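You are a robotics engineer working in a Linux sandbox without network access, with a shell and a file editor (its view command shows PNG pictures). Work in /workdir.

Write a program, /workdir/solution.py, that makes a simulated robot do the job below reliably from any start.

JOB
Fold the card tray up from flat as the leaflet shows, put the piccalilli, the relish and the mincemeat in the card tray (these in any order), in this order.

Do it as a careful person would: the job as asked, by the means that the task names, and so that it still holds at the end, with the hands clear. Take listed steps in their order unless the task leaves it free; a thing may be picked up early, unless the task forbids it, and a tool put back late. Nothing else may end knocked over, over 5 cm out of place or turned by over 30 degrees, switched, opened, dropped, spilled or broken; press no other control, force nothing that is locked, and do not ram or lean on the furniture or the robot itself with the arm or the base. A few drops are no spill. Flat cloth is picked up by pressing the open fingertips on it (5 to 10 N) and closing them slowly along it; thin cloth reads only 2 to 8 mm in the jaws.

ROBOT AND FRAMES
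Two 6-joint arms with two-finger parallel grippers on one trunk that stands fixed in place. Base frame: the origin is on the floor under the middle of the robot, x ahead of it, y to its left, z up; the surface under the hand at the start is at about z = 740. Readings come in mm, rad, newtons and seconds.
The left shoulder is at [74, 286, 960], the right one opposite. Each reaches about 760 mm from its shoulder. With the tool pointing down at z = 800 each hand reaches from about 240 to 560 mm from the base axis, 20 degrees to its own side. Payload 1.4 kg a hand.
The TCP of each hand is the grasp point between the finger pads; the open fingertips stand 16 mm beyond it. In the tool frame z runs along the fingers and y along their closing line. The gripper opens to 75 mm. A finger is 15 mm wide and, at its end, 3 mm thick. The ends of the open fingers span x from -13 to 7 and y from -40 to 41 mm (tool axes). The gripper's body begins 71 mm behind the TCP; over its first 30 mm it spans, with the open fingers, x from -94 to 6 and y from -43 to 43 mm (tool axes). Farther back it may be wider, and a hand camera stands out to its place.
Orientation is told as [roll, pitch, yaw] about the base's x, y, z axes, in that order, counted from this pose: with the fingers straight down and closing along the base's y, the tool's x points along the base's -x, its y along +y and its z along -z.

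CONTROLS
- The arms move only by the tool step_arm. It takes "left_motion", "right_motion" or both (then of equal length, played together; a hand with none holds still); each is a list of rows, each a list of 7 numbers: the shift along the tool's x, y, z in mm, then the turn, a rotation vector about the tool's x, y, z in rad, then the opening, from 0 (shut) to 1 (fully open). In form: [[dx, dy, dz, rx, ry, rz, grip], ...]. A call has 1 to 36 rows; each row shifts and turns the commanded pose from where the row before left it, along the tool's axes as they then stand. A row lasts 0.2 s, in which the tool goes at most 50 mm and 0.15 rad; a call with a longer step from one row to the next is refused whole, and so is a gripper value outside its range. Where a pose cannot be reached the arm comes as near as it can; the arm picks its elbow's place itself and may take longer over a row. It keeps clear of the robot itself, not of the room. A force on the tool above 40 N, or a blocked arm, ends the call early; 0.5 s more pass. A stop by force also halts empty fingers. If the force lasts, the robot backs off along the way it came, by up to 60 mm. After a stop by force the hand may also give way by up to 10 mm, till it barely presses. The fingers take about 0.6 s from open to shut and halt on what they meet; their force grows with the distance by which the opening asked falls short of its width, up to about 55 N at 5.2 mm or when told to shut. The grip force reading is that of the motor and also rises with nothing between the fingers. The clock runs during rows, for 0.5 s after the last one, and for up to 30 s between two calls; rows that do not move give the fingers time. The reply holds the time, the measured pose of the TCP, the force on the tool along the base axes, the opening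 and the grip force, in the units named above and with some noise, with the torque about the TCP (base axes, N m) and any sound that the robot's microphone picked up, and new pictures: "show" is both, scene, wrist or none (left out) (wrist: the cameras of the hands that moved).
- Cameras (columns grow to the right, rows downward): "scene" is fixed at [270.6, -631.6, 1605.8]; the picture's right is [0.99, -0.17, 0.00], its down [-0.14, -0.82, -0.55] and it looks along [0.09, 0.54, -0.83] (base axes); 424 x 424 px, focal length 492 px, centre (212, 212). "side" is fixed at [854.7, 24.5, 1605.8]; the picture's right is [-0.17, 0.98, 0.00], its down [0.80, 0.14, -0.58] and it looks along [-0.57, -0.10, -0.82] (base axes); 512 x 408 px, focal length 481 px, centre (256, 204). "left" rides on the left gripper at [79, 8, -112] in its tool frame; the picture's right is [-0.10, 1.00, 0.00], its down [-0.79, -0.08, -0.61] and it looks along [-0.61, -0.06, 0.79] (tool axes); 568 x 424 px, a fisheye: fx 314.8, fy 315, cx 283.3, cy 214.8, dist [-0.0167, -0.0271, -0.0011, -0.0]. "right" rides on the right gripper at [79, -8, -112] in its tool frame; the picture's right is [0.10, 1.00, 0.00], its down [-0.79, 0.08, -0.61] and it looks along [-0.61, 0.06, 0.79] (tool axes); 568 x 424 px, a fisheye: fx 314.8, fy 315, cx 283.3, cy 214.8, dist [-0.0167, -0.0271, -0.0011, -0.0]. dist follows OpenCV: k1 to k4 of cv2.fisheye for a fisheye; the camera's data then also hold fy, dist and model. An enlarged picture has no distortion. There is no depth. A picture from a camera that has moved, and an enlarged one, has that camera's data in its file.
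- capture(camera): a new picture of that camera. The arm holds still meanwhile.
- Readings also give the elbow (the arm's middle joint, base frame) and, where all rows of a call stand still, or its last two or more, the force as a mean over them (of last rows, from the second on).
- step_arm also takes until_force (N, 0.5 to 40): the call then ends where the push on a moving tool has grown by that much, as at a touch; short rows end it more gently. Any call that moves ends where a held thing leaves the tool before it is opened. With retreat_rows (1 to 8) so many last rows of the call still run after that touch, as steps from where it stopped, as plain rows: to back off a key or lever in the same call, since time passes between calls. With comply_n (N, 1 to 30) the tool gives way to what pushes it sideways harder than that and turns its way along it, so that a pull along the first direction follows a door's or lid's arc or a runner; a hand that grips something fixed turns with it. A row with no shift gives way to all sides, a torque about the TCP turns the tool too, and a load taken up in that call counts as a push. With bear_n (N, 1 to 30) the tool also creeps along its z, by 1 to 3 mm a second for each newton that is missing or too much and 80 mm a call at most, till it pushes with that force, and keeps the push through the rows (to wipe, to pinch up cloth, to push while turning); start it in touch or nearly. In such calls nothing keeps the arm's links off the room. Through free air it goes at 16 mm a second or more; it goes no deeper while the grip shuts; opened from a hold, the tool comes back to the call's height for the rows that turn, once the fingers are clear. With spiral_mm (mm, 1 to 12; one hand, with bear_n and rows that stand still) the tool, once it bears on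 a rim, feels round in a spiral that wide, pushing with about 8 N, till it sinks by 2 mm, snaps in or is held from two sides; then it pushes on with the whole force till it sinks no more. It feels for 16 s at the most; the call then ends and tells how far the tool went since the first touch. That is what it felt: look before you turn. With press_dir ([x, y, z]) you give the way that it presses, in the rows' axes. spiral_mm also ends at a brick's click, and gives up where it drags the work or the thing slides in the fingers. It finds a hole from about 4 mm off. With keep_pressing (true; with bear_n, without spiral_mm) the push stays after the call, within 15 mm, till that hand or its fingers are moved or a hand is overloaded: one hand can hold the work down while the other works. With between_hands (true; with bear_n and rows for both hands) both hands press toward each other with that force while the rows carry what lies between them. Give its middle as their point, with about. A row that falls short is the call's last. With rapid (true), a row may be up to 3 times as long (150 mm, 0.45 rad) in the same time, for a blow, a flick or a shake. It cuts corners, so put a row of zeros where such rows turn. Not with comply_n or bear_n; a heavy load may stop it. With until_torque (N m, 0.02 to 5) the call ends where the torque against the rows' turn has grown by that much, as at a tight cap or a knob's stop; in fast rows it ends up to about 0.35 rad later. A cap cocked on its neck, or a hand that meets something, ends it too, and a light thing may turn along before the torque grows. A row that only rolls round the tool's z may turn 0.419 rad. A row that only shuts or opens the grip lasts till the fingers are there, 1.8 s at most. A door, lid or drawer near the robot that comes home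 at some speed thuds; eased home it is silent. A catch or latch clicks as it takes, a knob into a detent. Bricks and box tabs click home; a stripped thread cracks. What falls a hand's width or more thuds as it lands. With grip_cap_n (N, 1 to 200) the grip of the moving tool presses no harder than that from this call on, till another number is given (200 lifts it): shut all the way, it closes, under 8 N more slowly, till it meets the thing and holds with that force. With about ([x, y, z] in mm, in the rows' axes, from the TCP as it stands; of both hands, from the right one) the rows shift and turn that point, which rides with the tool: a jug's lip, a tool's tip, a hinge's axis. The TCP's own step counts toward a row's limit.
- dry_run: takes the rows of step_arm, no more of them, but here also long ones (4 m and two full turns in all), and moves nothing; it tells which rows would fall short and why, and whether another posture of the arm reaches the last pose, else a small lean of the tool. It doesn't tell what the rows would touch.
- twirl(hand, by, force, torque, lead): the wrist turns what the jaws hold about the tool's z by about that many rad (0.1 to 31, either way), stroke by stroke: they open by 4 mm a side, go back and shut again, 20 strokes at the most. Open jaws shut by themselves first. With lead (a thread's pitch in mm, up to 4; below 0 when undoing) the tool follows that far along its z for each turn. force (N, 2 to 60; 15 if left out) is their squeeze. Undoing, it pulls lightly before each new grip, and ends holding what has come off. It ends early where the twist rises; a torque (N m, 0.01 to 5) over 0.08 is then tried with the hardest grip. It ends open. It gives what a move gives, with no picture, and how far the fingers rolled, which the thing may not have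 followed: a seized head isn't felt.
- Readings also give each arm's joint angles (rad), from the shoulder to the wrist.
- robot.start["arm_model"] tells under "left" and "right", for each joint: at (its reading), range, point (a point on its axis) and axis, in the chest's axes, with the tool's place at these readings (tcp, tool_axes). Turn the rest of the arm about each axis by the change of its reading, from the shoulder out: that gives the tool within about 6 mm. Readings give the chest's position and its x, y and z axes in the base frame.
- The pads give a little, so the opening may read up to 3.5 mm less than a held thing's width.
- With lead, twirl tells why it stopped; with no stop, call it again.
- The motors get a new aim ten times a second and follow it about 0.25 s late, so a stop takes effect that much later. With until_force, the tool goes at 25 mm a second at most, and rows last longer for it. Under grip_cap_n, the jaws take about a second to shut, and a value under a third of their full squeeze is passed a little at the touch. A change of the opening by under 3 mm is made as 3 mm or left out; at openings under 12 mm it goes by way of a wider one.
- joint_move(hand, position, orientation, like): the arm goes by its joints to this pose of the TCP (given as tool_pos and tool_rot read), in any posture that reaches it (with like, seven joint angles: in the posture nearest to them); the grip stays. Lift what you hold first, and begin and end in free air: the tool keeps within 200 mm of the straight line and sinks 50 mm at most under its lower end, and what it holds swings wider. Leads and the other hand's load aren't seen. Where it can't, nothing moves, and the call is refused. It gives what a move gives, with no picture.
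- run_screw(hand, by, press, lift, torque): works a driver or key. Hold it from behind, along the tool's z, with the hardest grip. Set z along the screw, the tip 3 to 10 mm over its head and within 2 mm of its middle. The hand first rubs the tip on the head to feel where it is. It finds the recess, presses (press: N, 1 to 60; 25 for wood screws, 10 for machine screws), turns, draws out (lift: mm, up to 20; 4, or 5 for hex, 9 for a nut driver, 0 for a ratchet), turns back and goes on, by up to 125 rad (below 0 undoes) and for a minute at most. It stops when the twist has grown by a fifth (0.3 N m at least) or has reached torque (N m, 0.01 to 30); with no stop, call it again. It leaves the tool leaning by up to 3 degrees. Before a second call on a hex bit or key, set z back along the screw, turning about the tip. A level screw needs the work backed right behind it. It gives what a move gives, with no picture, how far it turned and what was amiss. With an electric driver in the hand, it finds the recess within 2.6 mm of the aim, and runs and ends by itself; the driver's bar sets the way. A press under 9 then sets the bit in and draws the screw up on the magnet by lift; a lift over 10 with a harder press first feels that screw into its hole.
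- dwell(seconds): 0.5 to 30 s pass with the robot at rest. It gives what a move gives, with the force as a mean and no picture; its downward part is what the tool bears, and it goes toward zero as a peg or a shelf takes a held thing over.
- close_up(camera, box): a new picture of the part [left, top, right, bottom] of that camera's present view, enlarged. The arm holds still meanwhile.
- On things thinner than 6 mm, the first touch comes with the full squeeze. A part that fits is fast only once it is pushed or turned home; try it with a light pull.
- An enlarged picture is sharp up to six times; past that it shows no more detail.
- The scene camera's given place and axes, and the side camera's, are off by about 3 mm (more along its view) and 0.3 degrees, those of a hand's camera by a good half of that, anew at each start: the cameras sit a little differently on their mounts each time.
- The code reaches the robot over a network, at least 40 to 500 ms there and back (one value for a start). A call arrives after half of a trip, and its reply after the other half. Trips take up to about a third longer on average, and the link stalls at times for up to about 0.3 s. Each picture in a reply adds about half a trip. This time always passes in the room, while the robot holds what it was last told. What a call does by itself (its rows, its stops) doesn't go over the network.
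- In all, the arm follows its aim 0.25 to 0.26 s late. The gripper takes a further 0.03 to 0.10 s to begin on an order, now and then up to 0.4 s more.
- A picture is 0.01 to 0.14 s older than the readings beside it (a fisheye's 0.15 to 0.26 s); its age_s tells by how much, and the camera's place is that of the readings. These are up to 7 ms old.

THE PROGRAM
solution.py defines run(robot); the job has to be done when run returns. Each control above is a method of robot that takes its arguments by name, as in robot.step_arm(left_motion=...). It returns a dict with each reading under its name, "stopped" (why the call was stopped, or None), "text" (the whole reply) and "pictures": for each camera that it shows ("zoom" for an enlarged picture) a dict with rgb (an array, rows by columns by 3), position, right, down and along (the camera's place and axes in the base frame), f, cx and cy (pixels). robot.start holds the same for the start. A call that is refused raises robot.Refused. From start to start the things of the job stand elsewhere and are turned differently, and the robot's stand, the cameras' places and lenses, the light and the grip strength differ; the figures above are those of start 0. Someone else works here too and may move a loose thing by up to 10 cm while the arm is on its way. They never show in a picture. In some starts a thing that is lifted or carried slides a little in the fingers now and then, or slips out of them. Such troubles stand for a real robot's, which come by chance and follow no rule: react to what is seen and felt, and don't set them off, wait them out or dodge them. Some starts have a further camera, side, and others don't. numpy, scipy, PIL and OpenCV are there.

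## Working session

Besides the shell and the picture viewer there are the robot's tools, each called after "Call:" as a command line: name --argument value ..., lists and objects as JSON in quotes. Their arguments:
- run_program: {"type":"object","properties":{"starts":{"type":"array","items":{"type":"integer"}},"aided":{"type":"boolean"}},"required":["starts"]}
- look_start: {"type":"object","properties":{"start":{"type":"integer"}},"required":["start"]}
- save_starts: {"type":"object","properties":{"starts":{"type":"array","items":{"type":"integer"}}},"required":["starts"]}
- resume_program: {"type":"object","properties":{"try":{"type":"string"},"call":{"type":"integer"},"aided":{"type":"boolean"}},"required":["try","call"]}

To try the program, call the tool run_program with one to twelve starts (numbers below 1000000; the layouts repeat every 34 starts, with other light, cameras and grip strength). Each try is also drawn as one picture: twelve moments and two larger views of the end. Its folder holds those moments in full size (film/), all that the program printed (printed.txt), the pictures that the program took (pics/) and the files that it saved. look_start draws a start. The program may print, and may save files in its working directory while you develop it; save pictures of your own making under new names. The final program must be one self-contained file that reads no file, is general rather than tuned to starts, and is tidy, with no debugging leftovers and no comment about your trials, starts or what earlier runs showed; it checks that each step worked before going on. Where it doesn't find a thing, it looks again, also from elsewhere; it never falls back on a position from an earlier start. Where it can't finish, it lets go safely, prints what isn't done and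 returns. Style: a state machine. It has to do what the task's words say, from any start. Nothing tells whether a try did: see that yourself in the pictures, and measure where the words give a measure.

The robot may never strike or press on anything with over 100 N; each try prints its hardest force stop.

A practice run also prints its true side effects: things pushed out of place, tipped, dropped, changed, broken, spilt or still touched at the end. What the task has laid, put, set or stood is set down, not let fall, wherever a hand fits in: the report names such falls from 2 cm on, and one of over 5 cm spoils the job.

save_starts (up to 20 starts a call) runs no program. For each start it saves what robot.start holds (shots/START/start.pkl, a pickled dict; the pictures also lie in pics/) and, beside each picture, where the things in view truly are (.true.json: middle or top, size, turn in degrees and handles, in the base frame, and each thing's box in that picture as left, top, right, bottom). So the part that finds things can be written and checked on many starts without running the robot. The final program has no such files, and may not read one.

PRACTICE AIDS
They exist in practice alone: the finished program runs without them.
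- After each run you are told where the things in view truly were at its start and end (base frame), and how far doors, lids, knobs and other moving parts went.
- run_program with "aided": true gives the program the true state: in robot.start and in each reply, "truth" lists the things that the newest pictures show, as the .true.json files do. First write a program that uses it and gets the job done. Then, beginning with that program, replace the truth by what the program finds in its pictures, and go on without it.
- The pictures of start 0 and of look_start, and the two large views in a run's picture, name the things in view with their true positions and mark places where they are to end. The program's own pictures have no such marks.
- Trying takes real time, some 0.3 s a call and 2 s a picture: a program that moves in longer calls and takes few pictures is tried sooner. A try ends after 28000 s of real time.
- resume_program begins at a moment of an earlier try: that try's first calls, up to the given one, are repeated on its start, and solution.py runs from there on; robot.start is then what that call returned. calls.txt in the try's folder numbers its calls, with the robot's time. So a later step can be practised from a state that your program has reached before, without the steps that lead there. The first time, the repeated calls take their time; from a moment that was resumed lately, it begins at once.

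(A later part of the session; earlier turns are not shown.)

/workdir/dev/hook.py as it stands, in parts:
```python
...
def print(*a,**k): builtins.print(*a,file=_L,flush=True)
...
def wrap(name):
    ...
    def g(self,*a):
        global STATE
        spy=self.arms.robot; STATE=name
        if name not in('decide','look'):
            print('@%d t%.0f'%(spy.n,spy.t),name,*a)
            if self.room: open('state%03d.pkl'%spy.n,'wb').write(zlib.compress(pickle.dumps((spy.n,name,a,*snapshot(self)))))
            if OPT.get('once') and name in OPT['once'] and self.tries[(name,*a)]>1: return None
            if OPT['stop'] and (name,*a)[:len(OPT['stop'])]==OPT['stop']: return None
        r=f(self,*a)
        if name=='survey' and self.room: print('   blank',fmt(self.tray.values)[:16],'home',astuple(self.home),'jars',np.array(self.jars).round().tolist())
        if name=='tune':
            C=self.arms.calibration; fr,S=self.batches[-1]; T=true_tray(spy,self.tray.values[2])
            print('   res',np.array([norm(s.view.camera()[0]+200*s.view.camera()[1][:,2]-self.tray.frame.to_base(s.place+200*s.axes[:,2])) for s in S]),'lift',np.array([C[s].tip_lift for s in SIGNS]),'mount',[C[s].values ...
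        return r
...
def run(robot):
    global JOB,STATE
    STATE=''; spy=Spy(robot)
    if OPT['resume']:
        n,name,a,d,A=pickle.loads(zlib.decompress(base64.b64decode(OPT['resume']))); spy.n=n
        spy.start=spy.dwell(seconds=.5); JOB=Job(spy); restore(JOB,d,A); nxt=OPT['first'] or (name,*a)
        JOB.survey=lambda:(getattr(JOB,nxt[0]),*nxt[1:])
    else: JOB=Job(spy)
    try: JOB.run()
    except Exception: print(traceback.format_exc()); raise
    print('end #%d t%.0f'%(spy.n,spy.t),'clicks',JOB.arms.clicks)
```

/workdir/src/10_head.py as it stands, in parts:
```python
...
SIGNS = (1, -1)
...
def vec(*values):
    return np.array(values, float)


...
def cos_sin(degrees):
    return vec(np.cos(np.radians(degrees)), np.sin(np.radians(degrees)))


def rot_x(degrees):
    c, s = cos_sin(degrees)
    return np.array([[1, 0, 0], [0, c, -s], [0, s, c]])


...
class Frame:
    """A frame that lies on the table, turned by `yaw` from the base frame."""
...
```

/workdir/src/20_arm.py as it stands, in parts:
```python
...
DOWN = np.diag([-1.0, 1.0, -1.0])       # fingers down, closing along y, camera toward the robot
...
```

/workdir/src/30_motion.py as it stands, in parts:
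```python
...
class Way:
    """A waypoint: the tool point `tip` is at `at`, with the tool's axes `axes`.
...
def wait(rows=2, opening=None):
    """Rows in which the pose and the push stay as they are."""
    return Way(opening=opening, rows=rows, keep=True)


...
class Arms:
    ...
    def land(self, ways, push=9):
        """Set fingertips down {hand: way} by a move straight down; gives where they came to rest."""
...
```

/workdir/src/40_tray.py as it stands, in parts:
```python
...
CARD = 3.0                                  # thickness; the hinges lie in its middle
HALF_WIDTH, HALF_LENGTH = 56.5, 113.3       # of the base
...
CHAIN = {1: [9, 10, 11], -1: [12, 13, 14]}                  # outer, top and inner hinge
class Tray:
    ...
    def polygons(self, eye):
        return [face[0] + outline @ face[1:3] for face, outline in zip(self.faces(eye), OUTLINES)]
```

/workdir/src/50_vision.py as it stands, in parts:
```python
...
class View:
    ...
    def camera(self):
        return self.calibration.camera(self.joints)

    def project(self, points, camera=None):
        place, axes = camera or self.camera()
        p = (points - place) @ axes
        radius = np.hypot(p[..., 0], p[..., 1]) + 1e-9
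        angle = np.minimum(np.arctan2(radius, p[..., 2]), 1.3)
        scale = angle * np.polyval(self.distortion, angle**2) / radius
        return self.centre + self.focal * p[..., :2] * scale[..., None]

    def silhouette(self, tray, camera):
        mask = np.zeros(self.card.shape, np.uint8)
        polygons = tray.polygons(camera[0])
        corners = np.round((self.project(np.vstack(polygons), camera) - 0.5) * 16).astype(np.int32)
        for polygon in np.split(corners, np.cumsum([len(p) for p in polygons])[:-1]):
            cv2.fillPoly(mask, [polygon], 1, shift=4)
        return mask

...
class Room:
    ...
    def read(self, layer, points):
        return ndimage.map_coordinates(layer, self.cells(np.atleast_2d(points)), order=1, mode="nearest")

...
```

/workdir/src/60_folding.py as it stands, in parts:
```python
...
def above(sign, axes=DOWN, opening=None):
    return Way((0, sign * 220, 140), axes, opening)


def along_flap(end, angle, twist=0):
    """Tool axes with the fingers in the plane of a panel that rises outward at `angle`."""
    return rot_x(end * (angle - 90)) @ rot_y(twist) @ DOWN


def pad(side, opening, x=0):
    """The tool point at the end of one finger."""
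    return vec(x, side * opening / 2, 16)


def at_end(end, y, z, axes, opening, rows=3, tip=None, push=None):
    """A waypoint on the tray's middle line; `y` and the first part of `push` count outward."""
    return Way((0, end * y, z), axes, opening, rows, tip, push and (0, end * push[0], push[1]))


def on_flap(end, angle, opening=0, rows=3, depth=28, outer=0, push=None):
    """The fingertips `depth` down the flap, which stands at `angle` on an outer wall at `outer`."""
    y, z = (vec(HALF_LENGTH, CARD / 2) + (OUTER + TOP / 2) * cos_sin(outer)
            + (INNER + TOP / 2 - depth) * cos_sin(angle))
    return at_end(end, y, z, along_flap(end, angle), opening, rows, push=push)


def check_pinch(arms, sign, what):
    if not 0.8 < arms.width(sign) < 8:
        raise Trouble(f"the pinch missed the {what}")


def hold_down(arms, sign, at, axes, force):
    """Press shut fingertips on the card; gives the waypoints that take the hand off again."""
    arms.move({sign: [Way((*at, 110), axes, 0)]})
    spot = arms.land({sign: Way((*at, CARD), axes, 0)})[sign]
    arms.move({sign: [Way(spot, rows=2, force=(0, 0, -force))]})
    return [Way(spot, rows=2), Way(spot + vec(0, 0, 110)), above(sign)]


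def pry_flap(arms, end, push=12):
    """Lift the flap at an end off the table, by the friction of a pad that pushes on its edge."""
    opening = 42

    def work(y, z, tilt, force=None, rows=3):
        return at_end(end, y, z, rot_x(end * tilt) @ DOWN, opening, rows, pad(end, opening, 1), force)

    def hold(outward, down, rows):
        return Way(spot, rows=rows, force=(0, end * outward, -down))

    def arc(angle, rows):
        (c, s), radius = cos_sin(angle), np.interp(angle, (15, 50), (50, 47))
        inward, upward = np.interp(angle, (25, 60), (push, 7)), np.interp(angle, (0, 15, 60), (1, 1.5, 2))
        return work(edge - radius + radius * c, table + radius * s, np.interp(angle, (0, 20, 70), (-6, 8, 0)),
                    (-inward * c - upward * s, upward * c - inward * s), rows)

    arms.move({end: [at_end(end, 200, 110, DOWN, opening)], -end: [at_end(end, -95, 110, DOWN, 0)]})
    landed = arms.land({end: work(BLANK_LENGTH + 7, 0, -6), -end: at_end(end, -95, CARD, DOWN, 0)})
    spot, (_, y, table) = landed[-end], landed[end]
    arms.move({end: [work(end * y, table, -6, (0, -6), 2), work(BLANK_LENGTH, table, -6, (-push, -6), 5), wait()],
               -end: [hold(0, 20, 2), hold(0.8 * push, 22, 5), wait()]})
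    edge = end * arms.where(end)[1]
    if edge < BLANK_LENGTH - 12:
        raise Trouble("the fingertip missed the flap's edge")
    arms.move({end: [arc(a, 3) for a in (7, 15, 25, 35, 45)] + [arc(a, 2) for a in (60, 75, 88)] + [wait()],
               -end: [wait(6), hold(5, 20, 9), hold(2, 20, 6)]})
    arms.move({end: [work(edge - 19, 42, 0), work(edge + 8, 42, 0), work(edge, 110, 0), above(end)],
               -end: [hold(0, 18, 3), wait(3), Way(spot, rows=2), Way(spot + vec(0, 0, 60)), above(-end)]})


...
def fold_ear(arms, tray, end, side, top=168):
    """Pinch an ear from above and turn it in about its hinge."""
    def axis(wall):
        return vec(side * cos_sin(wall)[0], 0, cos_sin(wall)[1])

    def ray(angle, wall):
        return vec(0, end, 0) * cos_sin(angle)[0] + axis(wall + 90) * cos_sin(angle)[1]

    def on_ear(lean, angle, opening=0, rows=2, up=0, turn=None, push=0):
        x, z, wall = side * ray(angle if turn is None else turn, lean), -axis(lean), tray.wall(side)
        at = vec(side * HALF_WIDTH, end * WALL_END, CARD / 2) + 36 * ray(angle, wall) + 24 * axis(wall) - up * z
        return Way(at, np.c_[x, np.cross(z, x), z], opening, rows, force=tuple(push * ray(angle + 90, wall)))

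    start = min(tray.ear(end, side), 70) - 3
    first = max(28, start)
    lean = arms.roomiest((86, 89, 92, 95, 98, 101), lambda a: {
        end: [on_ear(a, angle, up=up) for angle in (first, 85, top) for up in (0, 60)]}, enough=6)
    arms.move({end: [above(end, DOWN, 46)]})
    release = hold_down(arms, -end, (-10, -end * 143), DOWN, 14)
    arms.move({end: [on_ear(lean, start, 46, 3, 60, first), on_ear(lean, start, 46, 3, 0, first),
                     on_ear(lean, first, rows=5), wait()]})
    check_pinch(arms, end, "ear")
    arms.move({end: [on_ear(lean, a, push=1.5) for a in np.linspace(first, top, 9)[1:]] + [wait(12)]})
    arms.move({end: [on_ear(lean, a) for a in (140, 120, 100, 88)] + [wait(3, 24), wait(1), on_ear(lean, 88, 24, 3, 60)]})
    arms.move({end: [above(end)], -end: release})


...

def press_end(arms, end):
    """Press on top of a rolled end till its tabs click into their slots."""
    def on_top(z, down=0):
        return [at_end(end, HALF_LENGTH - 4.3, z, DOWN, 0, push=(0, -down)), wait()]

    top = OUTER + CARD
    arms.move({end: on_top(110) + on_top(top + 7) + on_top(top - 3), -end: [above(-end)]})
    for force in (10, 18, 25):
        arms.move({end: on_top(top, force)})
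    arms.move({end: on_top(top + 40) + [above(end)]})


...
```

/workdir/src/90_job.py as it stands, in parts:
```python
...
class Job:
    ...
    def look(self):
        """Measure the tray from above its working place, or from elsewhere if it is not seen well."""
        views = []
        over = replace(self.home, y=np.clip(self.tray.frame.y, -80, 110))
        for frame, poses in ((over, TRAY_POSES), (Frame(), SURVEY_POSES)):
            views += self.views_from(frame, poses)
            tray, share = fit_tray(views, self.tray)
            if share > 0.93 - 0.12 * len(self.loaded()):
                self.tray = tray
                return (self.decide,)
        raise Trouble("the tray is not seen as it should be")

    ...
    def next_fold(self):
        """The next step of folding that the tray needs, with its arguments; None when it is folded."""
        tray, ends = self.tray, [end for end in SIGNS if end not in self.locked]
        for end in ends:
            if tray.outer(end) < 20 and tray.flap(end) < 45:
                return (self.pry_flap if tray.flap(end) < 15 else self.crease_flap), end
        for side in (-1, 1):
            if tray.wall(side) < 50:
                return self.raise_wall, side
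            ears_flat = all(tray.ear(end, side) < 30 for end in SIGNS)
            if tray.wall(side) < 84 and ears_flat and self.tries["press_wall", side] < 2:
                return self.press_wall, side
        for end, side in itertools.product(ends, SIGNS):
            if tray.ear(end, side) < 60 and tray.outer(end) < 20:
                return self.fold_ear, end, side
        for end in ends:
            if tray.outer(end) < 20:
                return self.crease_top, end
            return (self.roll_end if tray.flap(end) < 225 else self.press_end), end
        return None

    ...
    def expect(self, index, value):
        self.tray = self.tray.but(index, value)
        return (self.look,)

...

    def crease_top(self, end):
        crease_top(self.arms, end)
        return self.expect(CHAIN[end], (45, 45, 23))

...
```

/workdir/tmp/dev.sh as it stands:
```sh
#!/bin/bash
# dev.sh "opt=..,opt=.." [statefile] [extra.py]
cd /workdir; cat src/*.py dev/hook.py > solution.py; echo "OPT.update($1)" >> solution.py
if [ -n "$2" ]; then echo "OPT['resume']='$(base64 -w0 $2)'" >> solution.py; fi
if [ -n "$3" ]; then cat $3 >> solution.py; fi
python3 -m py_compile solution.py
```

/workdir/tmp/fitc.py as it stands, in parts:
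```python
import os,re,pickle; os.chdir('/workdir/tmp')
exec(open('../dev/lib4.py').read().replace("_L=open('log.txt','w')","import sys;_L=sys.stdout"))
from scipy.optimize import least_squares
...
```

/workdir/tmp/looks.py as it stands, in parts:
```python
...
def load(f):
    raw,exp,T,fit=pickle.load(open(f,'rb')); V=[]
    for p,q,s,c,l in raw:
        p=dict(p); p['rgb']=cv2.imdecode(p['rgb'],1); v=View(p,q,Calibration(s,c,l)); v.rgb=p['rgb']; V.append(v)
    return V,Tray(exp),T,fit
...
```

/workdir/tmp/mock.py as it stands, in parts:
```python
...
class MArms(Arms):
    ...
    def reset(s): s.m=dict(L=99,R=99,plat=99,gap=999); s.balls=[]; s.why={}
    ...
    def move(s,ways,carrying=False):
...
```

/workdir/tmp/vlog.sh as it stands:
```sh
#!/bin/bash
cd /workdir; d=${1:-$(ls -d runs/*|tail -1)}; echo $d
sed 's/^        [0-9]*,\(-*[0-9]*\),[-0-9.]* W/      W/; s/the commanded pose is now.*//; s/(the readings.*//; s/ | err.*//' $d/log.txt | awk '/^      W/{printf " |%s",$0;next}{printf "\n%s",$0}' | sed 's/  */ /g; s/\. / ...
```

```bash
cd /workdir && cat > dev/x2.py <<'E'
def hold_down2(arms, sign, at, axes, force):
    arms.move({sign: [Way((*at, 110), axes, 0)]})
    spot = arms.land({sign: Way((*at, CARD), axes, 0)})[sign]
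    arms.move({sign: [Way(spot, rows=2, force=(0, 0, -force))]})
    return spot
def crease_top(arms, end):
    def lifted(outer, angle):
        c, s = cos_sin(outer)
        return on_flap(end, angle, depth=30, outer=outer, push=(-3.5 * s, 3 * c))
    def rest(outer,angle,*a,**k): return on_flap(end, angle, *a, outer=outer, **{'depth':30,**k})
    def outside(y, z, lean, opening, push=None,rows=3):
        return at_end(end, y, z, along_flap(end, 90 - lean), opening,rows, tip=pad(end, opening), push=push)
    def hold(out,down=17,rows=3): return Way(spot,rows=rows,force=(0,end*out,-down))
    arms.move({end: [above(end, DOWN, 36)]})
    spot = hold_down2(arms, -end, (-10, -end * 45), rot_x(20 * end) @ DOWN, 17)
    arms.move({end: [on_flap(end, 60, 36, depth=-30), on_flap(end, 60, 36, depth=30), on_flap(end, 60, rows=4, depth=30), wait()]})
    arms.move({end: [lifted(*a) for a in ((10, 70), (25, 85), (45, 95), (65, 100), (82, 102))] + [wait(4)],-end:[hold(0,rows=9),hold(2.5,rows=6)]})
    arms.move({end: [rest(60,100),rest(42,95),wait(3,30),wait(1),rest(42,95,30,depth=-22)],-end:[hold(0)]})
    arms.move({end: [outside(215, 95, 31, 39), outside(215, 48, 31, 39)]})
    for y,z,L,w,F in ((170,48,31,39,(-2,0)),(140,49,31,39,(-3,0)),(122,47,31,39,(-3,-1)),(115,42,31,39,(-3,-2)),(115,42,15,36,(-3,-3)),(115,40,0,32,(-3,-3)),(115,30,0,24,(-3,-5)),(115,24,0,17,(-3,-7)),(115,22,0,12,(-3,-7)),(115,22,0,9,(-3,-5))):
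        arms.move({end:[outside(y,z,L,w,F),wait(1)],-end:[hold(2)]})
    if 'JOB' in globals(): raise SystemExit
E
cat > tmp/g2.py <<'E'
from mock import *
import sys
for f in (Frame(392,-10,-11),Frame(365,-25,-11),Frame(415,10,-8)):
  for end in SIGNS:
    a=MArms(); a.frame=f; a.move({g:[above(g)] for g in SIGNS}); a.reset(); eval(sys.argv[1]); print(f,end,{k:round(v) for k,v in a.m.items()},a.why)
E
cd tmp; X=/workdir/dev/x2.py python3 g2.py "crease_top(a,end)"; cd ..; sed -i 's/^    except Exception: print(traceback.format_exc()); raise/    except SystemExit: pass\n    except Exception: print(traceback.format_exc()); raise/' dev/hook.py; sed -i "s/            if OPT.get('once')/            if name=='recover' and OPT.get('no_recover'): return None\n            if OPT.get('once')/" dev/hook.py;  tmp/dev.sh "truth_hinges=True,verbose=('crease_top',),no_recover=True" runs/076_start2/state273.pkl dev/x2.py
```

```text
Frame(x=392, y=-10, yaw=-11) 1 {'L': 68, 'R': 99, 'plat': 97, 'gap': 67} {'L': 'J4'}
Frame(x=392, y=-10, yaw=-11) -1 {'L': 68, 'R': 99, 'plat': 89, 'gap': 60} {'L': 'J4'}
Frame(x=365, y=-25, yaw=-11) 1 {'L': 79, 'R': 99, 'plat': 71, 'gap': 62} {'L': 'J4'}
Frame(x=365, y=-25, yaw=-11) -1 {'L': 79, 'R': 99, 'plat': 64, 'gap': 56} {'L': 'J4'}
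Frame(x=415, y=10, yaw=-8) 1 {'L': 64, 'R': 91, 'plat': 99, 'gap': 70} {'L': 'J4', 'R': 'J4'}
Frame(x=415, y=10, yaw=-8) -1 {'L': 64, 'R': 85, 'plat': 99, 'gap': 63} {'L': 'J4', 'R': 'J4'}
```

Call:
resume_program --try "076_start2" --call 273 --aided true

```text
start 2: the program ran to its end; ended at 778 s after 40 calls; force stops 1, the hardest at 48 N; side effects: fete tray is still touched; fete tray right side is still touched; fete tray right roll is still touched; fete tray right inner is still touched; picture: runs/079_start2/film.png
truly, at the start (base frame, mm): card tray middle [433.0, -54.0, 741.0], turned 94.0 degrees; piccalilli middle [446.0, 307.0, 775.0], turned -116.0 degrees; card tray inside top [429.0, -54.0, 743.0], turned 94.0 degrees; relish middle [494.0, -391.0, 775.0], turned -99.0 degrees; mincemeat middle [315.0, -364.0, 775.0], turned -59.0 degrees; card tray right back ear middle [345.0, 75.0, 741.0], turned to -0.0 degrees (shut 90.0, open 0.0); card tray back wall middle [353.0, -60.0, 741.0], turned to -0.0 degrees (shut 90.0, open 0.0); card tray right outer wall middle [424.0, 83.0, 741.0], turned to 0.0 degrees (shut 90.0, open 0.0); card tray right wall top middle [422.0, 110.0, 741.0], turned to -0.0 degrees (shut 90.0, open 0.0); card tray right inner wall middle [420.0, 137.0, 741.0], turned to -0.0 degrees (shut 90.0, open 0.0); card tray left back ear middle [363.0, -194.0, 741.0], turned to 0.0 degrees (shut 90.0, open 0.0); card tray left inner wall middle [446.0, -245.0, 741.0], turned to -0.0 degrees (shut 90.0, open 0.0); card tray right front ear middle [503.0, 85.0, 741.0], turned to 0.0 degrees (shut 90.0, open 0.0); card tray left wall top middle [445.0, -219.0, 741.0], turned to -0.0 degrees (shut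 90.0, open 0.0); card tray left outer wall middle [443.0, -191.0, 741.0], turned to 0.0 degrees (shut 90.0, open 0.0); card tray front wall middle [514.0, -49.0, 741.0], turned to -0.0 degrees (shut 90.0, open 0.0)
truly, at the end (base frame, mm): card tray middle [385.0, -13.0, 741.0], turned 80.0 degrees; piccalilli middle [465.0, 381.0, 775.0], turned -147.0 degrees; card tray inside top [381.0, -13.0, 743.0], turned 80.0 degrees; relish middle [525.0, -393.0, 775.0], turned -69.0 degrees; mincemeat middle [318.0, -421.0, 775.0], turned -60.0 degrees; card tray right wall top middle [404.0, 98.0, 793.0], turned to 7.3 degrees (shut 90.0, open 0.0); card tray right inner wall middle [402.0, 83.0, 778.0], turned to 134.3 degrees (shut 90.0, open 0.0); card tray right outer wall middle [405.0, 98.0, 766.0], turned to 89.9 degrees (shut 90.0, open 0.0); card tray right front ear middle [439.0, 89.0, 767.0], turned to 89.5 degrees (shut 90.0, open 0.0); card tray right back ear middle [370.0, 100.0, 766.0], turned to 91.3 degrees (shut 90.0, open 0.0); card tray left back ear middle [333.0, -116.0, 766.0], turned to 88.9 degrees (shut 90.0, open 0.0); card tray left front ear middle [401.0, -129.0, 767.0], turned to 85.9 degrees (shut 90.0, open 0.0); card tray back wall middle [327.0, -3.0, 766.0], turned to 84.9 degrees (shut 90.0, open 0.0); card tray left outer wall middle [362.0, -149.0, 742.0], turned to 0.1 degrees (shut 90.0, open 0.0); card tray front wall middle [444.0, -24.0, 765.0], turned to 82.0 degrees (shut 90.0, open 0.0); card tray left wall top middle [357.0, -176.0, 742.0], turned to 0.4 degrees (shut 90.0, open 0.0)
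truly, parts that move: card tray right back ear turns from 90 (shut) to 0 (open) degrees: -0 at the start, -0 to 102 on the way, 91.3 at the end; card tray back wall turns from 90 (shut) to 0 (open) degrees: -0 at the start, -0 to 85.3 on the way, 84.9 at the end; card tray right outer wall turns from 90 (shut) to 0 (open) degrees: 0 at the start, 0 to 91.2 on the way, 89.9 at the end; card tray right wall top turns from 90 (shut) to 0 (open) degrees: -0 at the start, -0 to 10.1 on the way, 7.3 at the end; card tray right inner wall turns from 90 (shut) to 0 (open) degrees: -0 at the start, -0 to 134.4 on the way, 134.3 at the end; card tray left back ear turns from 90 (shut) to 0 (open) degrees: 0 at the start, 0 to 88.9 on the way, 88.9 at the end; card tray left inner wall turns from 90 (shut) to 0 (open) degrees: -0 at the start, -0 to 52.5 on the way, 52.5 at the end; card tray right front ear turns from 90 (shut) to 0 (open) degrees: 0 at the start, 0 to 96.1 on the way, 89.5 at the end
```

```bash
cd /workdir && tmp/vlog.sh "" 200 | tail -22
```

```text
 #281 | W 82 85 E 83 91 86 89 L 0 1 53 R 0 0 52
 #283 l [ -0.4 176.9 20.9] e[-0.4 2.5 2.5] F[ 1 0 -1] w2.0 g53 | W 82 85 E 83 91 86 89 L 1 3 56 R 0 0 52
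 #285 l [ -1.7 119.9 76.4] e[-1.7 3.5 4.9] F[ 4 -6 -4] w2.0 g53 | W 82 85 E 87 91 86 89 L 77 0 24 R 0 0 52
 #287 l [ 0.3 150 105.8] e[ 0.3 4.7 -1.3] F[-1 -1 3] w30.0 g0 | W 82 85 E 83 91 86 89 L 38 2 54 R 0 0 52
 #289 l [ 0.8 218.7 51.3] e[0.8 3.7 3.3] F[ 1 0 -3] w40.0 g0 | W 82 85 E 83 91 86 89 L 38 2 54 R 0 0 52
 #291 l [ 0.8 169.5 50.1] e[ 0.8 -0.5 2.1] F[-3 -1 1] w40.0 g0 | W 82 85 E 83 91 86 89 L 52 3 61 R 0 0 52
 #293 l [ -2 136.6 53.3] e[-2 -3.4 4.3] F[ 1 -2 -1] w40.0 g0 | W 82 85 E 85 91 86 89 L 70 5 69 R 0 0 52
 #295 l [ 0.4 119 51.7] e[ 0.4 -3 4.7] F[-1 -2 -2] w40.0 g0 | W 82 85 E 88 91 86 89 L 81 5 68 R 0 0 52
 #297 l [ -3.8 110.7 50 ] e[-3.8 -4.3 8 ] F[ 4 -3 -6] w40.0 g0 | W 82 85 E 90 91 86 89 L 90 4 63 R 0 0 52
 #299 l [ -1.8 110 49.8] e[-1.8 -5 7.8] F[ 2 -3 -9] w37.0 g0 | W 82 85 E 92 93 86 89 L 91 7 78 R 0 0 52
 #301 l [ -3.3 111.7 49.5] e[-3.3 -3.3 9.5] F[ 4 -4 -15] w31.0 g2 | W 82 85 E 93 96 86 89 L 91 10 94 R 0 0 52
 #303 l [ -3.8 111.2 48.2] e[-3.8 -3.8 18.2] F[ 3 -3 -28] w24.2 g2 | W 82 85 E 95 99 86 89 L 91 10 99 R 0 0 52
 #305 l [ -2.4 109.9 44.6] e[-2.4 -5.1 20.6] F[ -1 -2 -34] w17.5 g4 | W 82 85 E 96 102 86 89 L 91 10 107 R 0 0 52
 #307 step_arm stopped in row 4 (left hand): the held thing left the tool; 
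 #308 l [ -0.9 105.1 49.9] e[ 0.9 -0.1 2.7] F[ 0 -3 -17] w11.5 g6 | W 82 85 E 90 94 86 89 L 90 8 122 R 0 0 52
 #310 step_arm stopped in row 3 (left hand): the held thing left the tool; 
 #312 step_arm stopped in row 1 (left hand): the force on the tool passed its limit at 48 N 
crease_top: stopped in row 1 (left hand): the force on the tool passed its limit at 48 N 
@313 t778 recover
Not done: the tray is not folded and locked
end #313 t778 clicks 0
```

```bash
cd /workdir && python3 - <<'E'
s=open('dev/x2.py').read()
s=s.replace("[outside(215, 95, 31, 39), outside(215, 48, 31, 39)]","[outside(215, 95, 45, 47), outside(215, 34, 45, 47)]")
a=s.index("    for y,z,L,w,F in"); b=s.index("        arms.move({end:[outside(y,z")
s=s[:a]+"    for y,z,L,w,F in ((175,34,45,47,(-2,0)),(142,34,45,47,(-3,0)),(124,34,42,47,(-3,-1)),(117,35,35,44,(-2.5,-2)),(117,36,18,38,(-2.5,-3)),(117,36,0,31,(-2.5,-3)),(117,30,0,25,(-2,-5)),(117,25,0,20,(-2,-7)),(117,22,0,15,(-2,-7)),(117,22,0,12,(-2,-7)),(117,22,0,9,(-2,-5))):\n"+s[b:]
open('dev/x2.py','w').write(s)
E
tmp/dev.sh "truth_hinges=True,verbose=('crease_top',),no_recover=True" runs/076_start2/state273.pkl dev/x2.py
```

```text
(no output)
```

Call:
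resume_program --try "076_start2" --call 273 --aided true

```text
start 2: the program ran to its end; ended at 778 s after 40 calls; force stops 0; side effects: fete tray is still touched; fete tray right side is still touched; fete tray right inner is still touched; picture: runs/080_start2/film.png
truly, at the start (base frame, mm): card tray middle [433.0, -54.0, 741.0], turned 94.0 degrees; piccalilli middle [446.0, 307.0, 775.0], turned -116.0 degrees; card tray inside top [429.0, -54.0, 743.0], turned 94.0 degrees; relish middle [494.0, -391.0, 775.0], turned -99.0 degrees; mincemeat middle [315.0, -364.0, 775.0], turned -59.0 degrees; card tray right back ear middle [345.0, 75.0, 741.0], turned to -0.0 degrees (shut 90.0, open 0.0); card tray back wall middle [353.0, -60.0, 741.0], turned to -0.0 degrees (shut 90.0, open 0.0); card tray right outer wall middle [424.0, 83.0, 741.0], turned to 0.0 degrees (shut 90.0, open 0.0); card tray right wall top middle [422.0, 110.0, 741.0], turned to -0.0 degrees (shut 90.0, open 0.0); card tray right inner wall middle [420.0, 137.0, 741.0], turned to -0.0 degrees (shut 90.0, open 0.0); card tray left back ear middle [363.0, -194.0, 741.0], turned to 0.0 degrees (shut 90.0, open 0.0); card tray left inner wall middle [446.0, -245.0, 741.0], turned to -0.0 degrees (shut 90.0, open 0.0); card tray right front ear middle [503.0, 85.0, 741.0], turned to 0.0 degrees (shut 90.0, open 0.0); card tray left wall top middle [445.0, -219.0, 741.0], turned to -0.0 degrees (shut 90.0, open 0.0); card tray left outer wall middle [443.0, -191.0, 741.0], turned to 0.0 degrees (shut 90.0, open 0.0); card tray front wall middle [514.0, -49.0, 741.0], turned to -0.0 degrees (shut 90.0, open 0.0)
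truly, at the end (base frame, mm): card tray middle [389.0, -15.0, 741.0], turned 80.0 degrees; piccalilli middle [465.0, 381.0, 775.0], turned -147.0 degrees; card tray inside top [385.0, -14.0, 743.0], turned 80.0 degrees; relish middle [525.0, -393.0, 775.0], turned -69.0 degrees; mincemeat middle [318.0, -421.0, 775.0], turned -60.0 degrees; card tray right inner wall middle [408.0, 89.0, 770.0], turned to 121.8 degrees (shut 90.0, open 0.0); card tray right outer wall middle [409.0, 96.0, 766.0], turned to 90.5 degrees (shut 90.0, open 0.0); card tray right wall top middle [408.0, 93.0, 792.0], turned to 54.2 degrees (shut 90.0, open 0.0); card tray right back ear middle [375.0, 99.0, 766.0], turned to 90.0 degrees (shut 90.0, open 0.0); card tray right front ear middle [443.0, 87.0, 767.0], turned to 89.9 degrees (shut 90.0, open 0.0); card tray left back ear middle [335.0, -118.0, 766.0], turned to 88.9 degrees (shut 90.0, open 0.0); card tray back wall middle [331.0, -5.0, 766.0], turned to 85.4 degrees (shut 90.0, open 0.0); card tray left front ear middle [403.0, -131.0, 767.0], turned to 85.9 degrees (shut 90.0, open 0.0); card tray left outer wall middle [364.0, -150.0, 742.0], turned to 0.1 degrees (shut 90.0, open 0.0); card tray front wall middle [447.0, -26.0, 765.0], turned to 82.8 degrees (shut 90.0, open 0.0); card tray left wall top middle [359.0, -177.0, 742.0], turned to 0.4 degrees (shut 90.0, open 0.0)
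truly, parts that move: card tray right back ear turns from 90 (shut) to 0 (open) degrees: -0 at the start, -0 to 91.7 on the way, 90 at the end; card tray back wall turns from 90 (shut) to 0 (open) degrees: -0 at the start, -0 to 85.4 on the way, 85.4 at the end; card tray right outer wall turns from 90 (shut) to 0 (open) degrees: 0 at the start, 0 to 90.5 on the way, 90.5 at the end; card tray right wall top turns from 90 (shut) to 0 (open) degrees: -0 at the start, -0 to 54.2 on the way, 54.2 at the end; card tray right inner wall turns from 90 (shut) to 0 (open) degrees: -0 at the start, -0 to 132.9 on the way, 121.8 at the end; card tray left back ear turns from 90 (shut) to 0 (open) degrees: 0 at the start, 0 to 88.9 on the way, 88.9 at the end; card tray left inner wall turns from 90 (shut) to 0 (open) degrees: -0 at the start, -0 to 52.5 on the way, 52.5 at the end; card tray right front ear turns from 90 (shut) to 0 (open) degrees: 0 at the start, 0 to 90.4 on the way, 89.9 at the end
```

```bash
cd /workdir && tmp/vlog.sh "" 200 | tail -18
```

```text
 #283 l [ -0.9 177.1 20.6] e[-0.9 2.7 2.2] F[ 1 0 -2] w2.0 g53 | W 82 85 E 83 91 86 89 L 1 3 56 R 0 0 52
 #285 l [ -2.4 119.6 76.3] e[-2.4 3.2 4.8] F[ 4 -6 -4] w2.0 g53 | W 82 85 E 87 91 86 89 L 78 0 23 R 0 0 52
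 #287 l [ 0.6 149.6 106.1] e[ 0.6 4.3 -1.1] F[-2 -1 3] w30.0 g0 | W 82 85 E 83 91 86 89 L 38 2 53 R 0 0 52
 #289 l [ 0.8 219.5 37.3] e[0.8 4.5 3.3] F[ 0 -1 -3] w47.0 g0 | W 82 85 E 83 91 86 89 L 38 2 53 R 0 0 52
 #291 l [ 1 174.7 36.7] e[ 1 -0.3 2.7] F[-4 -2 2] w47.0 g0 | W 82 85 E 83 91 86 89 L 49 3 56 R 0 0 52
 #293 l [ 1 139.4 38.6] e[ 1 -2.6 4.6] F[-4 -2 -0] w47.0 g0 | W 82 85 E 86 91 86 89 L 71 5 66 R 0 0 52
 #295 l [ -0.5 121.8 38.3] e[-0.5 -2.2 4.3] F[-3 -1 1] w47.0 g0 | W 82 85 E 87 91 86 89 L 76 6 76 R 0 0 52
 #297 l [ -2.3 116.3 37.1] e[-2.3 -0.7 2.1] F[ 0 -1 0] w44.2 g1 | W 82 85 E 88 91 86 89 L 84 6 82 R 0 0 52
 #299 l [ -3.1 112.8 38.1] e[-3.1 -4.2 2.1] F[ 2 0 0] w38.2 g0 | W 82 85 E 90 91 86 89 L 90 9 92 R 0 0 52
 #301 l [ -4.6 112.3 37.9] e[-4.6 -4.7 1.9] F[ 5 -2 -3] w31.5 g0 | W 82 85 E 90 91 86 89 L 90 12 112 R 0 0 52
 #303 l [ -0.6 112.9 30.8] e[-0.6 -4.1 0.8] F[ 0 0 -4] w24.0 g1 | W 82 85 E 90 92 86 89 L 90 11 132 R 0 0 52
 #305 l [ -2.3 112.7 27.6] e[-2.3 -4.3 2.6] F[ 2 0 -9] w20.5 g3 | W 82 85 E 90 91 86 89 L 90 18 133 R 0 0 52
 #307 step_arm stopped in row 4 (left hand): the held thing left the tool; 
 #308 l [ -2 105.7 22.4] e[-0.9 0.1 0.1] F[ 1 0 -1] w15.0 g3 | W 83 85 E 90 90 86 89 L 90 42 124 R 0 0 52
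 #310 l [ -5.4 113.1 21.6] e[-5.4 -3.9 -0.4] F[ 5 -2 -6] w12.5 g6 | W 83 85 E 90 90 86 89 L 90 48 124 R 0 0 52
 #312 l [ -2.1 113.1 19.8] e[-2.1 -3.9 -2.2] F[ 2 -1 -2] w10.5 g7 | W 83 85 E 90 90 86 89 L 90 54 122 R 0 0 52
end #313 clicks 0
```

```bash
cd /workdir && python3 - <<'E'
s=open('src/60_folding.py').read()
a=s.index("def hold_down("); b=s.index("def pry_flap(")
s=s[:a]+'''class Hold:
    """Shut fingertips that press on the card and keep the tray in place."""

    def __init__(self, arms, sign, at, axes, force):
        self.sign, self.force = sign, force
        arms.move({sign: [Way((*at, 110), axes, 0)]})
        self.spot = arms.land({sign: Way((*at, CARD), axes, 0)})[sign]
        arms.move({sign: [self.brace(0, 2)]})

    def brace(self, push, rows=3):
        """A waypoint that also pushes toward the other hand."""
        return Way(self.spot, rows=rows, force=(0, -self.sign * push, -self.force))

    def release(self):
        return [Way(self.spot, rows=2), Way(self.spot + vec(0, 0, 110)), above(self.sign)]


'''+s[b:]
s=s.replace("release = hold_down(arms, -end, (-10, -end * 143), DOWN, 14)","hold = Hold(arms, -end, (-10, -end * 143), DOWN, 14)")
s=s.replace("arms.move({end: [above(end)], -end: release})","arms.move({end: [above(end)], -end: hold.release()})")
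a=s.index("def crease_top("); b=s.index("def press_end(")
s=s[:a]+'''def hold_floor(arms, end):
    """The hand that does not work on this end presses on the tray's floor, leaning away."""
    return Hold(arms, -end, (-10, -end * 45), rot_x(20 * end) @ DOWN, 17)


def lift_end(arms, end):
    """Stand an outer end wall up by its flap; it springs about half way back."""
    def pinching(outer, angle, opening=0, rows=3, depth=30, pull=0):
        c, s = cos_sin(outer)
        return on_flap(end, angle, opening, rows, depth, outer, (-pull * s, pull * c))

    arms.move({end: [above(end, DOWN, 36)]})
    hold = hold_floor(arms, end)
    arms.move({end: [pinching(0, 60, 36, depth=-30), pinching(0, 60, 36), pinching(0, 60, rows=4), wait()]})
    check_pinch(arms, end, "flap")
    lifting = [pinching(*angles, pull=3.5) for angles in ((10, 70), (25, 85), (45, 95), (65, 100), (82, 102))]
    arms.move({end: lifting + [wait(4)], -end: [hold.brace(0, 9), hold.brace(2.5, 6)]})
    arms.move({end: [pinching(60, 100), pinching(42, 95), wait(3, 30), wait(1), pinching(42, 95, 30, depth=-25)],
               -end: [hold.brace(0)]})
    arms.move({end: [above(end)], -end: hold.release()})


def roll_end(arms, end):
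    """Roll an end's flap in over the ears, and drag it down till its tabs catch in their slots.

    One finger pushes the flap up and over while the other backs the outer wall.
    """
    def backing(y, z, lean, opening, inward=0, down=0):
        return at_end(end, y, z, along_flap(end, 90 - lean), opening, 3, pad(end, opening), (-inward, -down))

    def astride(z, opening, down=0):
        return [at_end(end, HALF_LENGTH - 1, z, DOWN, opening, push=(-1, -down)), wait()]

    wall = HALF_LENGTH + 3.7
    arms.move({end: [above(end, DOWN, 47)]})
    hold = hold_floor(arms, end)
    arms.move({end: [backing(215, 95, 45, 47), backing(215, 34, 45, 47), backing(175, 34, 45, 47, 2),
                     backing(142, 34, 45, 47, 3), backing(124, 34, 42, 47, 3, 1), backing(wall, 35, 35, 44, 2.5, 2),
                     wait(1), backing(wall, 36, 18, 38, 2.5, 3), backing(wall, 36, 0, 31, 2.5, 3), wait(1)],
               -end: [wait(12), hold.brace(2, 6)]})
    arms.move({end: [way for z, opening in ((30, 25), (25, 20), (22, 15), (22, 12))
                     for way in (backing(wall, z, 0, opening, 2, 6), wait(1))]})
    for station in ((36, 12), (33, 9), (29, 9, 6), (25, 9, 10), (20, 9, 14), (15, 9, 14)):
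        arms.move({end: astride(*station)})
    arms.move({end: astride(18, 30) + astride(90, 30) + [above(end)]})
    arms.move({-end: hold.release()})


'''+s[b:]
open('src/60_folding.py','w').write(s)
s=open('src/90_job.py').read()
s=s.replace("return self.crease_top, end","return self.lift_end, end")
s=s.replace('''    def crease_top(self, end):
        crease_top(self.arms, end)
        return self.expect(CHAIN[end], (45, 45, 23))''','''    def lift_end(self, end):
        lift_end(self.arms, end)
        return self.expect(CHAIN[end], (38, 2, 53))''')
open('src/90_job.py','w').write(s)
for f in('dev/hook.py','tmp/mock.py'):
    s=open(f).read().replace('crease_top','lift_end'); open(f,'w').write(s)
E
tmp/dev.sh "verbose=('roll_end','press_end'),no_recover=True,first=('lift_end',1),stop=('load',)" runs/076_start2/state273.pkl
```

```text
(no output)
```

Call:
resume_program --try "076_start2" --call 273 --aided true

```text
start 2: the program ran to its end; ended at 783 s after 30 calls; force stops 0; side effects: none; picture: runs/081_start2/film.png
truly, at the start (base frame, mm): card tray middle [433.0, -54.0, 741.0], turned 94.0 degrees; piccalilli middle [446.0, 307.0, 775.0], turned -116.0 degrees; card tray inside top [429.0, -54.0, 743.0], turned 94.0 degrees; relish middle [494.0, -391.0, 775.0], turned -99.0 degrees; mincemeat middle [315.0, -364.0, 775.0], turned -59.0 degrees; card tray right back ear middle [345.0, 75.0, 741.0], turned to -0.0 degrees (shut 90.0, open 0.0); card tray back wall middle [353.0, -60.0, 741.0], turned to -0.0 degrees (shut 90.0, open 0.0); card tray right outer wall middle [424.0, 83.0, 741.0], turned to 0.0 degrees (shut 90.0, open 0.0); card tray right wall top middle [422.0, 110.0, 741.0], turned to -0.0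 degrees (shut 90.0, open 0.0); card tray right inner wall middle [420.0, 137.0, 741.0], turned to -0.0 degrees (shut 90.0, open 0.0); card tray left back ear middle [363.0, -194.0, 741.0], turned to 0.0 degrees (shut 90.0, open 0.0); card tray left inner wall middle [446.0, -245.0, 741.0], turned to -0.0 degrees (shut 90.0, open 0.0); card tray right front ear middle [503.0, 85.0, 741.0], turned to 0.0 degrees (shut 90.0, open 0.0); card tray left wall top middle [445.0, -219.0, 741.0], turned to -0.0 degrees (shut 90.0, open 0.0); card tray left outer wall middle [443.0, -191.0, 741.0], turned to 0.0 degrees (shut 90.0, open 0.0); card tray front wall middle [514.0, -49.0, 741.0], turned to -0.0 degrees (shut 90.0, open 0.0)
truly, at the end (base frame, mm): card tray middle [388.0, -15.0, 741.0], turned 80.0 degrees; piccalilli middle [465.0, 381.0, 775.0], turned -147.0 degrees; card tray inside top [384.0, -14.0, 743.0], turned 80.0 degrees; relish middle [525.0, -393.0, 775.0], turned -69.0 degrees; mincemeat middle [318.0, -421.0, 775.0], turned -60.0 degrees; card tray right inner wall middle [416.0, 137.0, 799.0], turned to 53.1 degrees (shut 90.0, open 0.0); card tray left inner wall middle [356.0, -194.0, 761.0], turned to 52.5 degrees (shut 90.0, open 0.0); card tray left back ear middle [335.0, -118.0, 766.0], turned to 88.9 degrees (shut 90.0, open 0.0); card tray right wall top middle [416.0, 136.0, 774.0], turned to 1.9 degrees (shut 90.0, open 0.0); card tray left front ear middle [403.0, -131.0, 767.0], turned to 86.0 degrees (shut 90.0, open 0.0); card tray left wall top middle [359.0, -177.0, 742.0], turned to 0.4 degrees (shut 90.0, open 0.0); card tray right back ear middle [375.0, 99.0, 766.0], turned to 91.0 degrees (shut 90.0, open 0.0); card tray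 left outer wall middle [364.0, -150.0, 742.0], turned to 0.1 degrees (shut 90.0, open 0.0); card tray right outer wall middle [412.0, 115.0, 757.0], turned to 38.6 degrees (shut 90.0, open 0.0); card tray right front ear middle [443.0, 90.0, 767.0], turned to 83.2 degrees (shut 90.0, open 0.0); card tray back wall middle [331.0, -5.0, 766.0], turned to 85.3 degrees (shut 90.0, open 0.0)
truly, parts that move: card tray right back ear turns from 90 (shut) to 0 (open) degrees: -0 at the start, -0 to 91 on the way, 91 at the end; card tray back wall turns from 90 (shut) to 0 (open) degrees: -0 at the start, -0 to 85.3 on the way, 85.3 at the end; card tray right outer wall turns from 90 (shut) to 0 (open) degrees: 0 at the start, 0 to 78.1 on the way, 38.6 at the end; card tray right wall top turns from 90 (shut) to 0 (open) degrees: -0 at the start, -0 to 2.8 on the way, 1.9 at the end; card tray right inner wall turns from 90 (shut) to 0 (open) degrees: -0 at the start, -0 to 56.2 on the way, 53.1 at the end; card tray left back ear turns from 90 (shut) to 0 (open) degrees: 0 at the start, 0 to 88.9 on the way, 88.9 at the end; card tray left inner wall turns from 90 (shut) to 0 (open) degrees: -0 at the start, -0 to 52.5 on the way, 52.5 at the end; card tray right front ear turns from 90 (shut) to 0 (open) degrees: 0 at the start, 0 to 87.1 on the way, 83.2 at the end
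```

```bash
cd /workdir && tmp/vlog.sh "" 150 | tail -78
```

```text
runs/081_start2

@274 t719 lift_end 1
 true 388,-15,-10.0 W 82 85 E 83 91 86 89 L 39 2 53 R 0 0 52
 true 388,-15,-10.0 W 82 85 E 83 91 86 89 L 39 2 53 R 0 0 52
look: the tray is not seen as it should be
@303 recover
Not done: the tray is not folded and locked
end #303 clicks 0
```

```bash
cd /workdir && cat runs/081_start2/log.txt; cat tmp/looks.py; ls runs/081_start2 runs/081_start2/pics | head -40
```

```text
@274 t719 lift_end 1
   true 388,-15,-10.0 W 82 85 E 83 91 86 89 L 39 2 53 R 0 0 52 | err [-1.9  0.7  0.1] {10: 16, 11: -16} 0.91 tilt 0
   true 388,-15,-10.0 W 82 85 E 83 91 86 89 L 39 2 53 R 0 0 52 | err [-2.2  2.9  0. ] {10: 17, 11: -16} 0.91 tilt 0
look: the tray is not seen as it should be
@303 t0 recover
Not done: the tray is not folded and locked
end #303 t0 clicks 0
import sys,pickle,glob,time; sys.path[:0]=['/workdir','/workdir/tmp']
from solution import *
np.set_printoptions(precision=1,suppress=True,linewidth=200)
def load(f):
    raw,exp,T,fit=pickle.load(open(f,'rb')); V=[]
    for p,q,s,c,l in raw:
        p=dict(p); p['rgb']=cv2.imdecode(p['rgb'],1); v=View(p,q,Calibration(s,c,l)); v.rgb=p['rgb']; V.append(v)
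    return V,Tray(exp),T,fit
if __name__=='__main__':
    E={k:[] for k in('down','across','mixed')}
    for f in sorted(glob.glob(sys.argv[1]+'/look*.pkl'))[6::2]:
        V,exp,T,fit=load(f)
        for k,idx in(('down',(0,1)),('across',(2,3)),('mixed',(0,3))):
            t0=time.time(); t,sh=fit_tray([V[i] for i in idx],exp); e=t.values-T
            E[k].append([*e[:10],e[9:12].sum(),e[12],e[12:15].sum(),time.time()-t0])
    for k,v in E.items(): v=np.array(v); print(k,'\n mean',v.mean(0),'\n std ',v.std(0),'\n max ',abs(v-v.mean(0)).max(0))
runs/081_start2:
calls.txt
film
film.png
log.txt
look288.pkl
look303.pkl
pics
printed.txt
solution.py
state274.pkl
state303.pkl

runs/081_start2/pics:
320_right.json
320_right.png
331_left.json
331_left.png
332_right.json
332_right.png
334_left.json
334_left.png
335_right.json
335_right.png
338_left.json
338_left.png
339_right.json
339_right.png
341_left.json
341_left.png
342_right.json
342_right.png
344_left.json
344_left.png
345_right.json
345_right.png
347_left.json
347_left.png
348_right.json
348_right.png
```

```bash
cd /workdir && python3 - <<'E'
s=open('tmp/looks.py').read()
s=s.replace("from solution import *","import os\nfor _f in sorted(glob.glob('/workdir/src/*.py'))+os.environ.get('X','').split(): exec(compile(open(_f).read(),_f,'exec'))")
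s=s.replace("if __name__=='__main__':","""def draw(V,tray,out='/workdir/tmp/a.png',cols=2):
    ims=[]
    for v in V:
        im=v.rgb[...,::-1].copy(); cam=v.camera(); m=v.silhouette(tray,cam)>0
        im[m&(v.evidence<0)]=(0,0,255); im[~m&(v.evidence>0)]=(255,0,255)
        for p in tray.polygons(cam[0]): cv2.polylines(im,[np.round(v.project(p,cam)*16).astype(np.int32)],True,(255,255,0),1,cv2.LINE_AA,4)
        ims.append(im)
    cv2.imwrite(out,np.vstack([np.hstack(ims[i:i+cols]) for i in range(0,len(ims),cols)]))
if __name__=='__main__':""")
open('tmp/looks.py','w').write(s)
E
cd tmp && python3 -c "
from looks import *
V,exp,T,fit=load('../runs/081_start2/look288.pkl'); draw(V,Tray(fit))"
```

```text
(no output)
```

View /workdir/tmp/a.png

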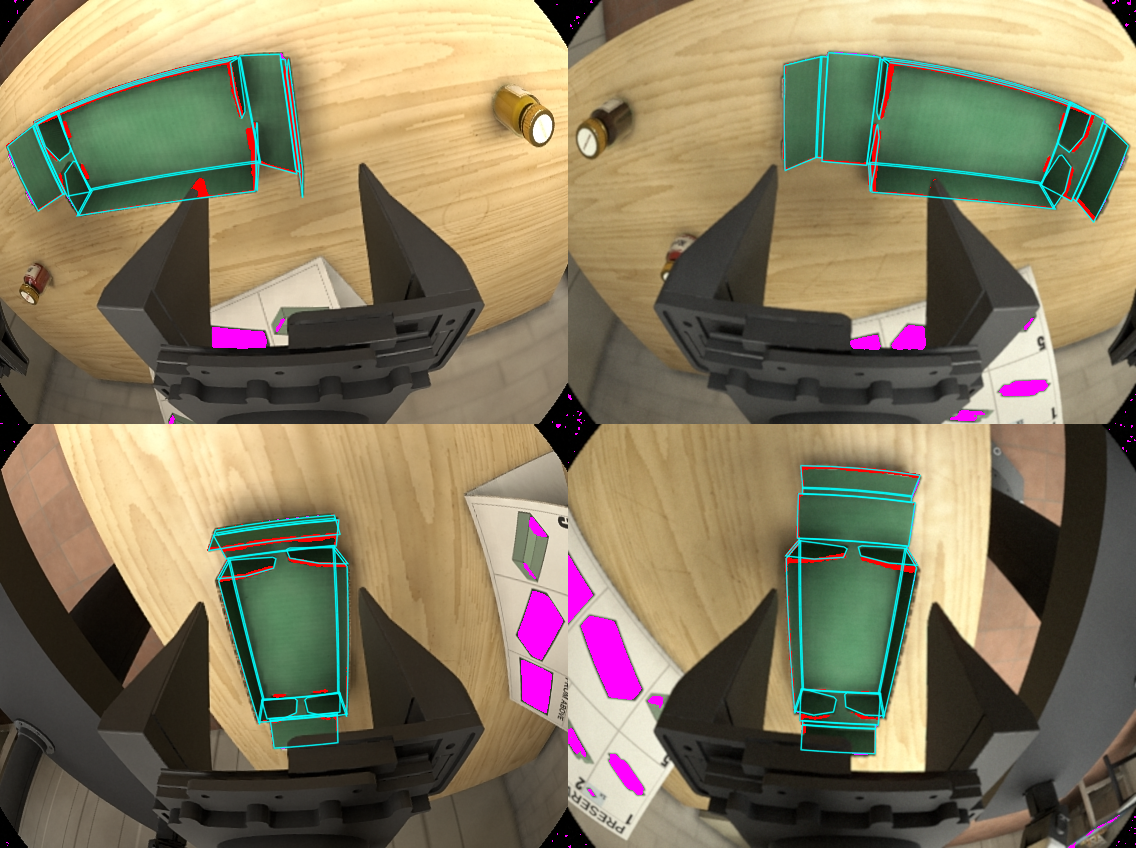

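```bash
cd /workdir && sed -i 's/share > 0.93 - 0.12 \* len(self.loaded())/share > 0.85 - 0.12 * len(self.loaded())/' src/90_job.py && tmp/dev.sh "verbose=('roll_end','press_end'),no_recover=True,first=('lift_end',1),stop=('load',)" runs/076_start2/state273.pkl
```

```text
(no output)
```

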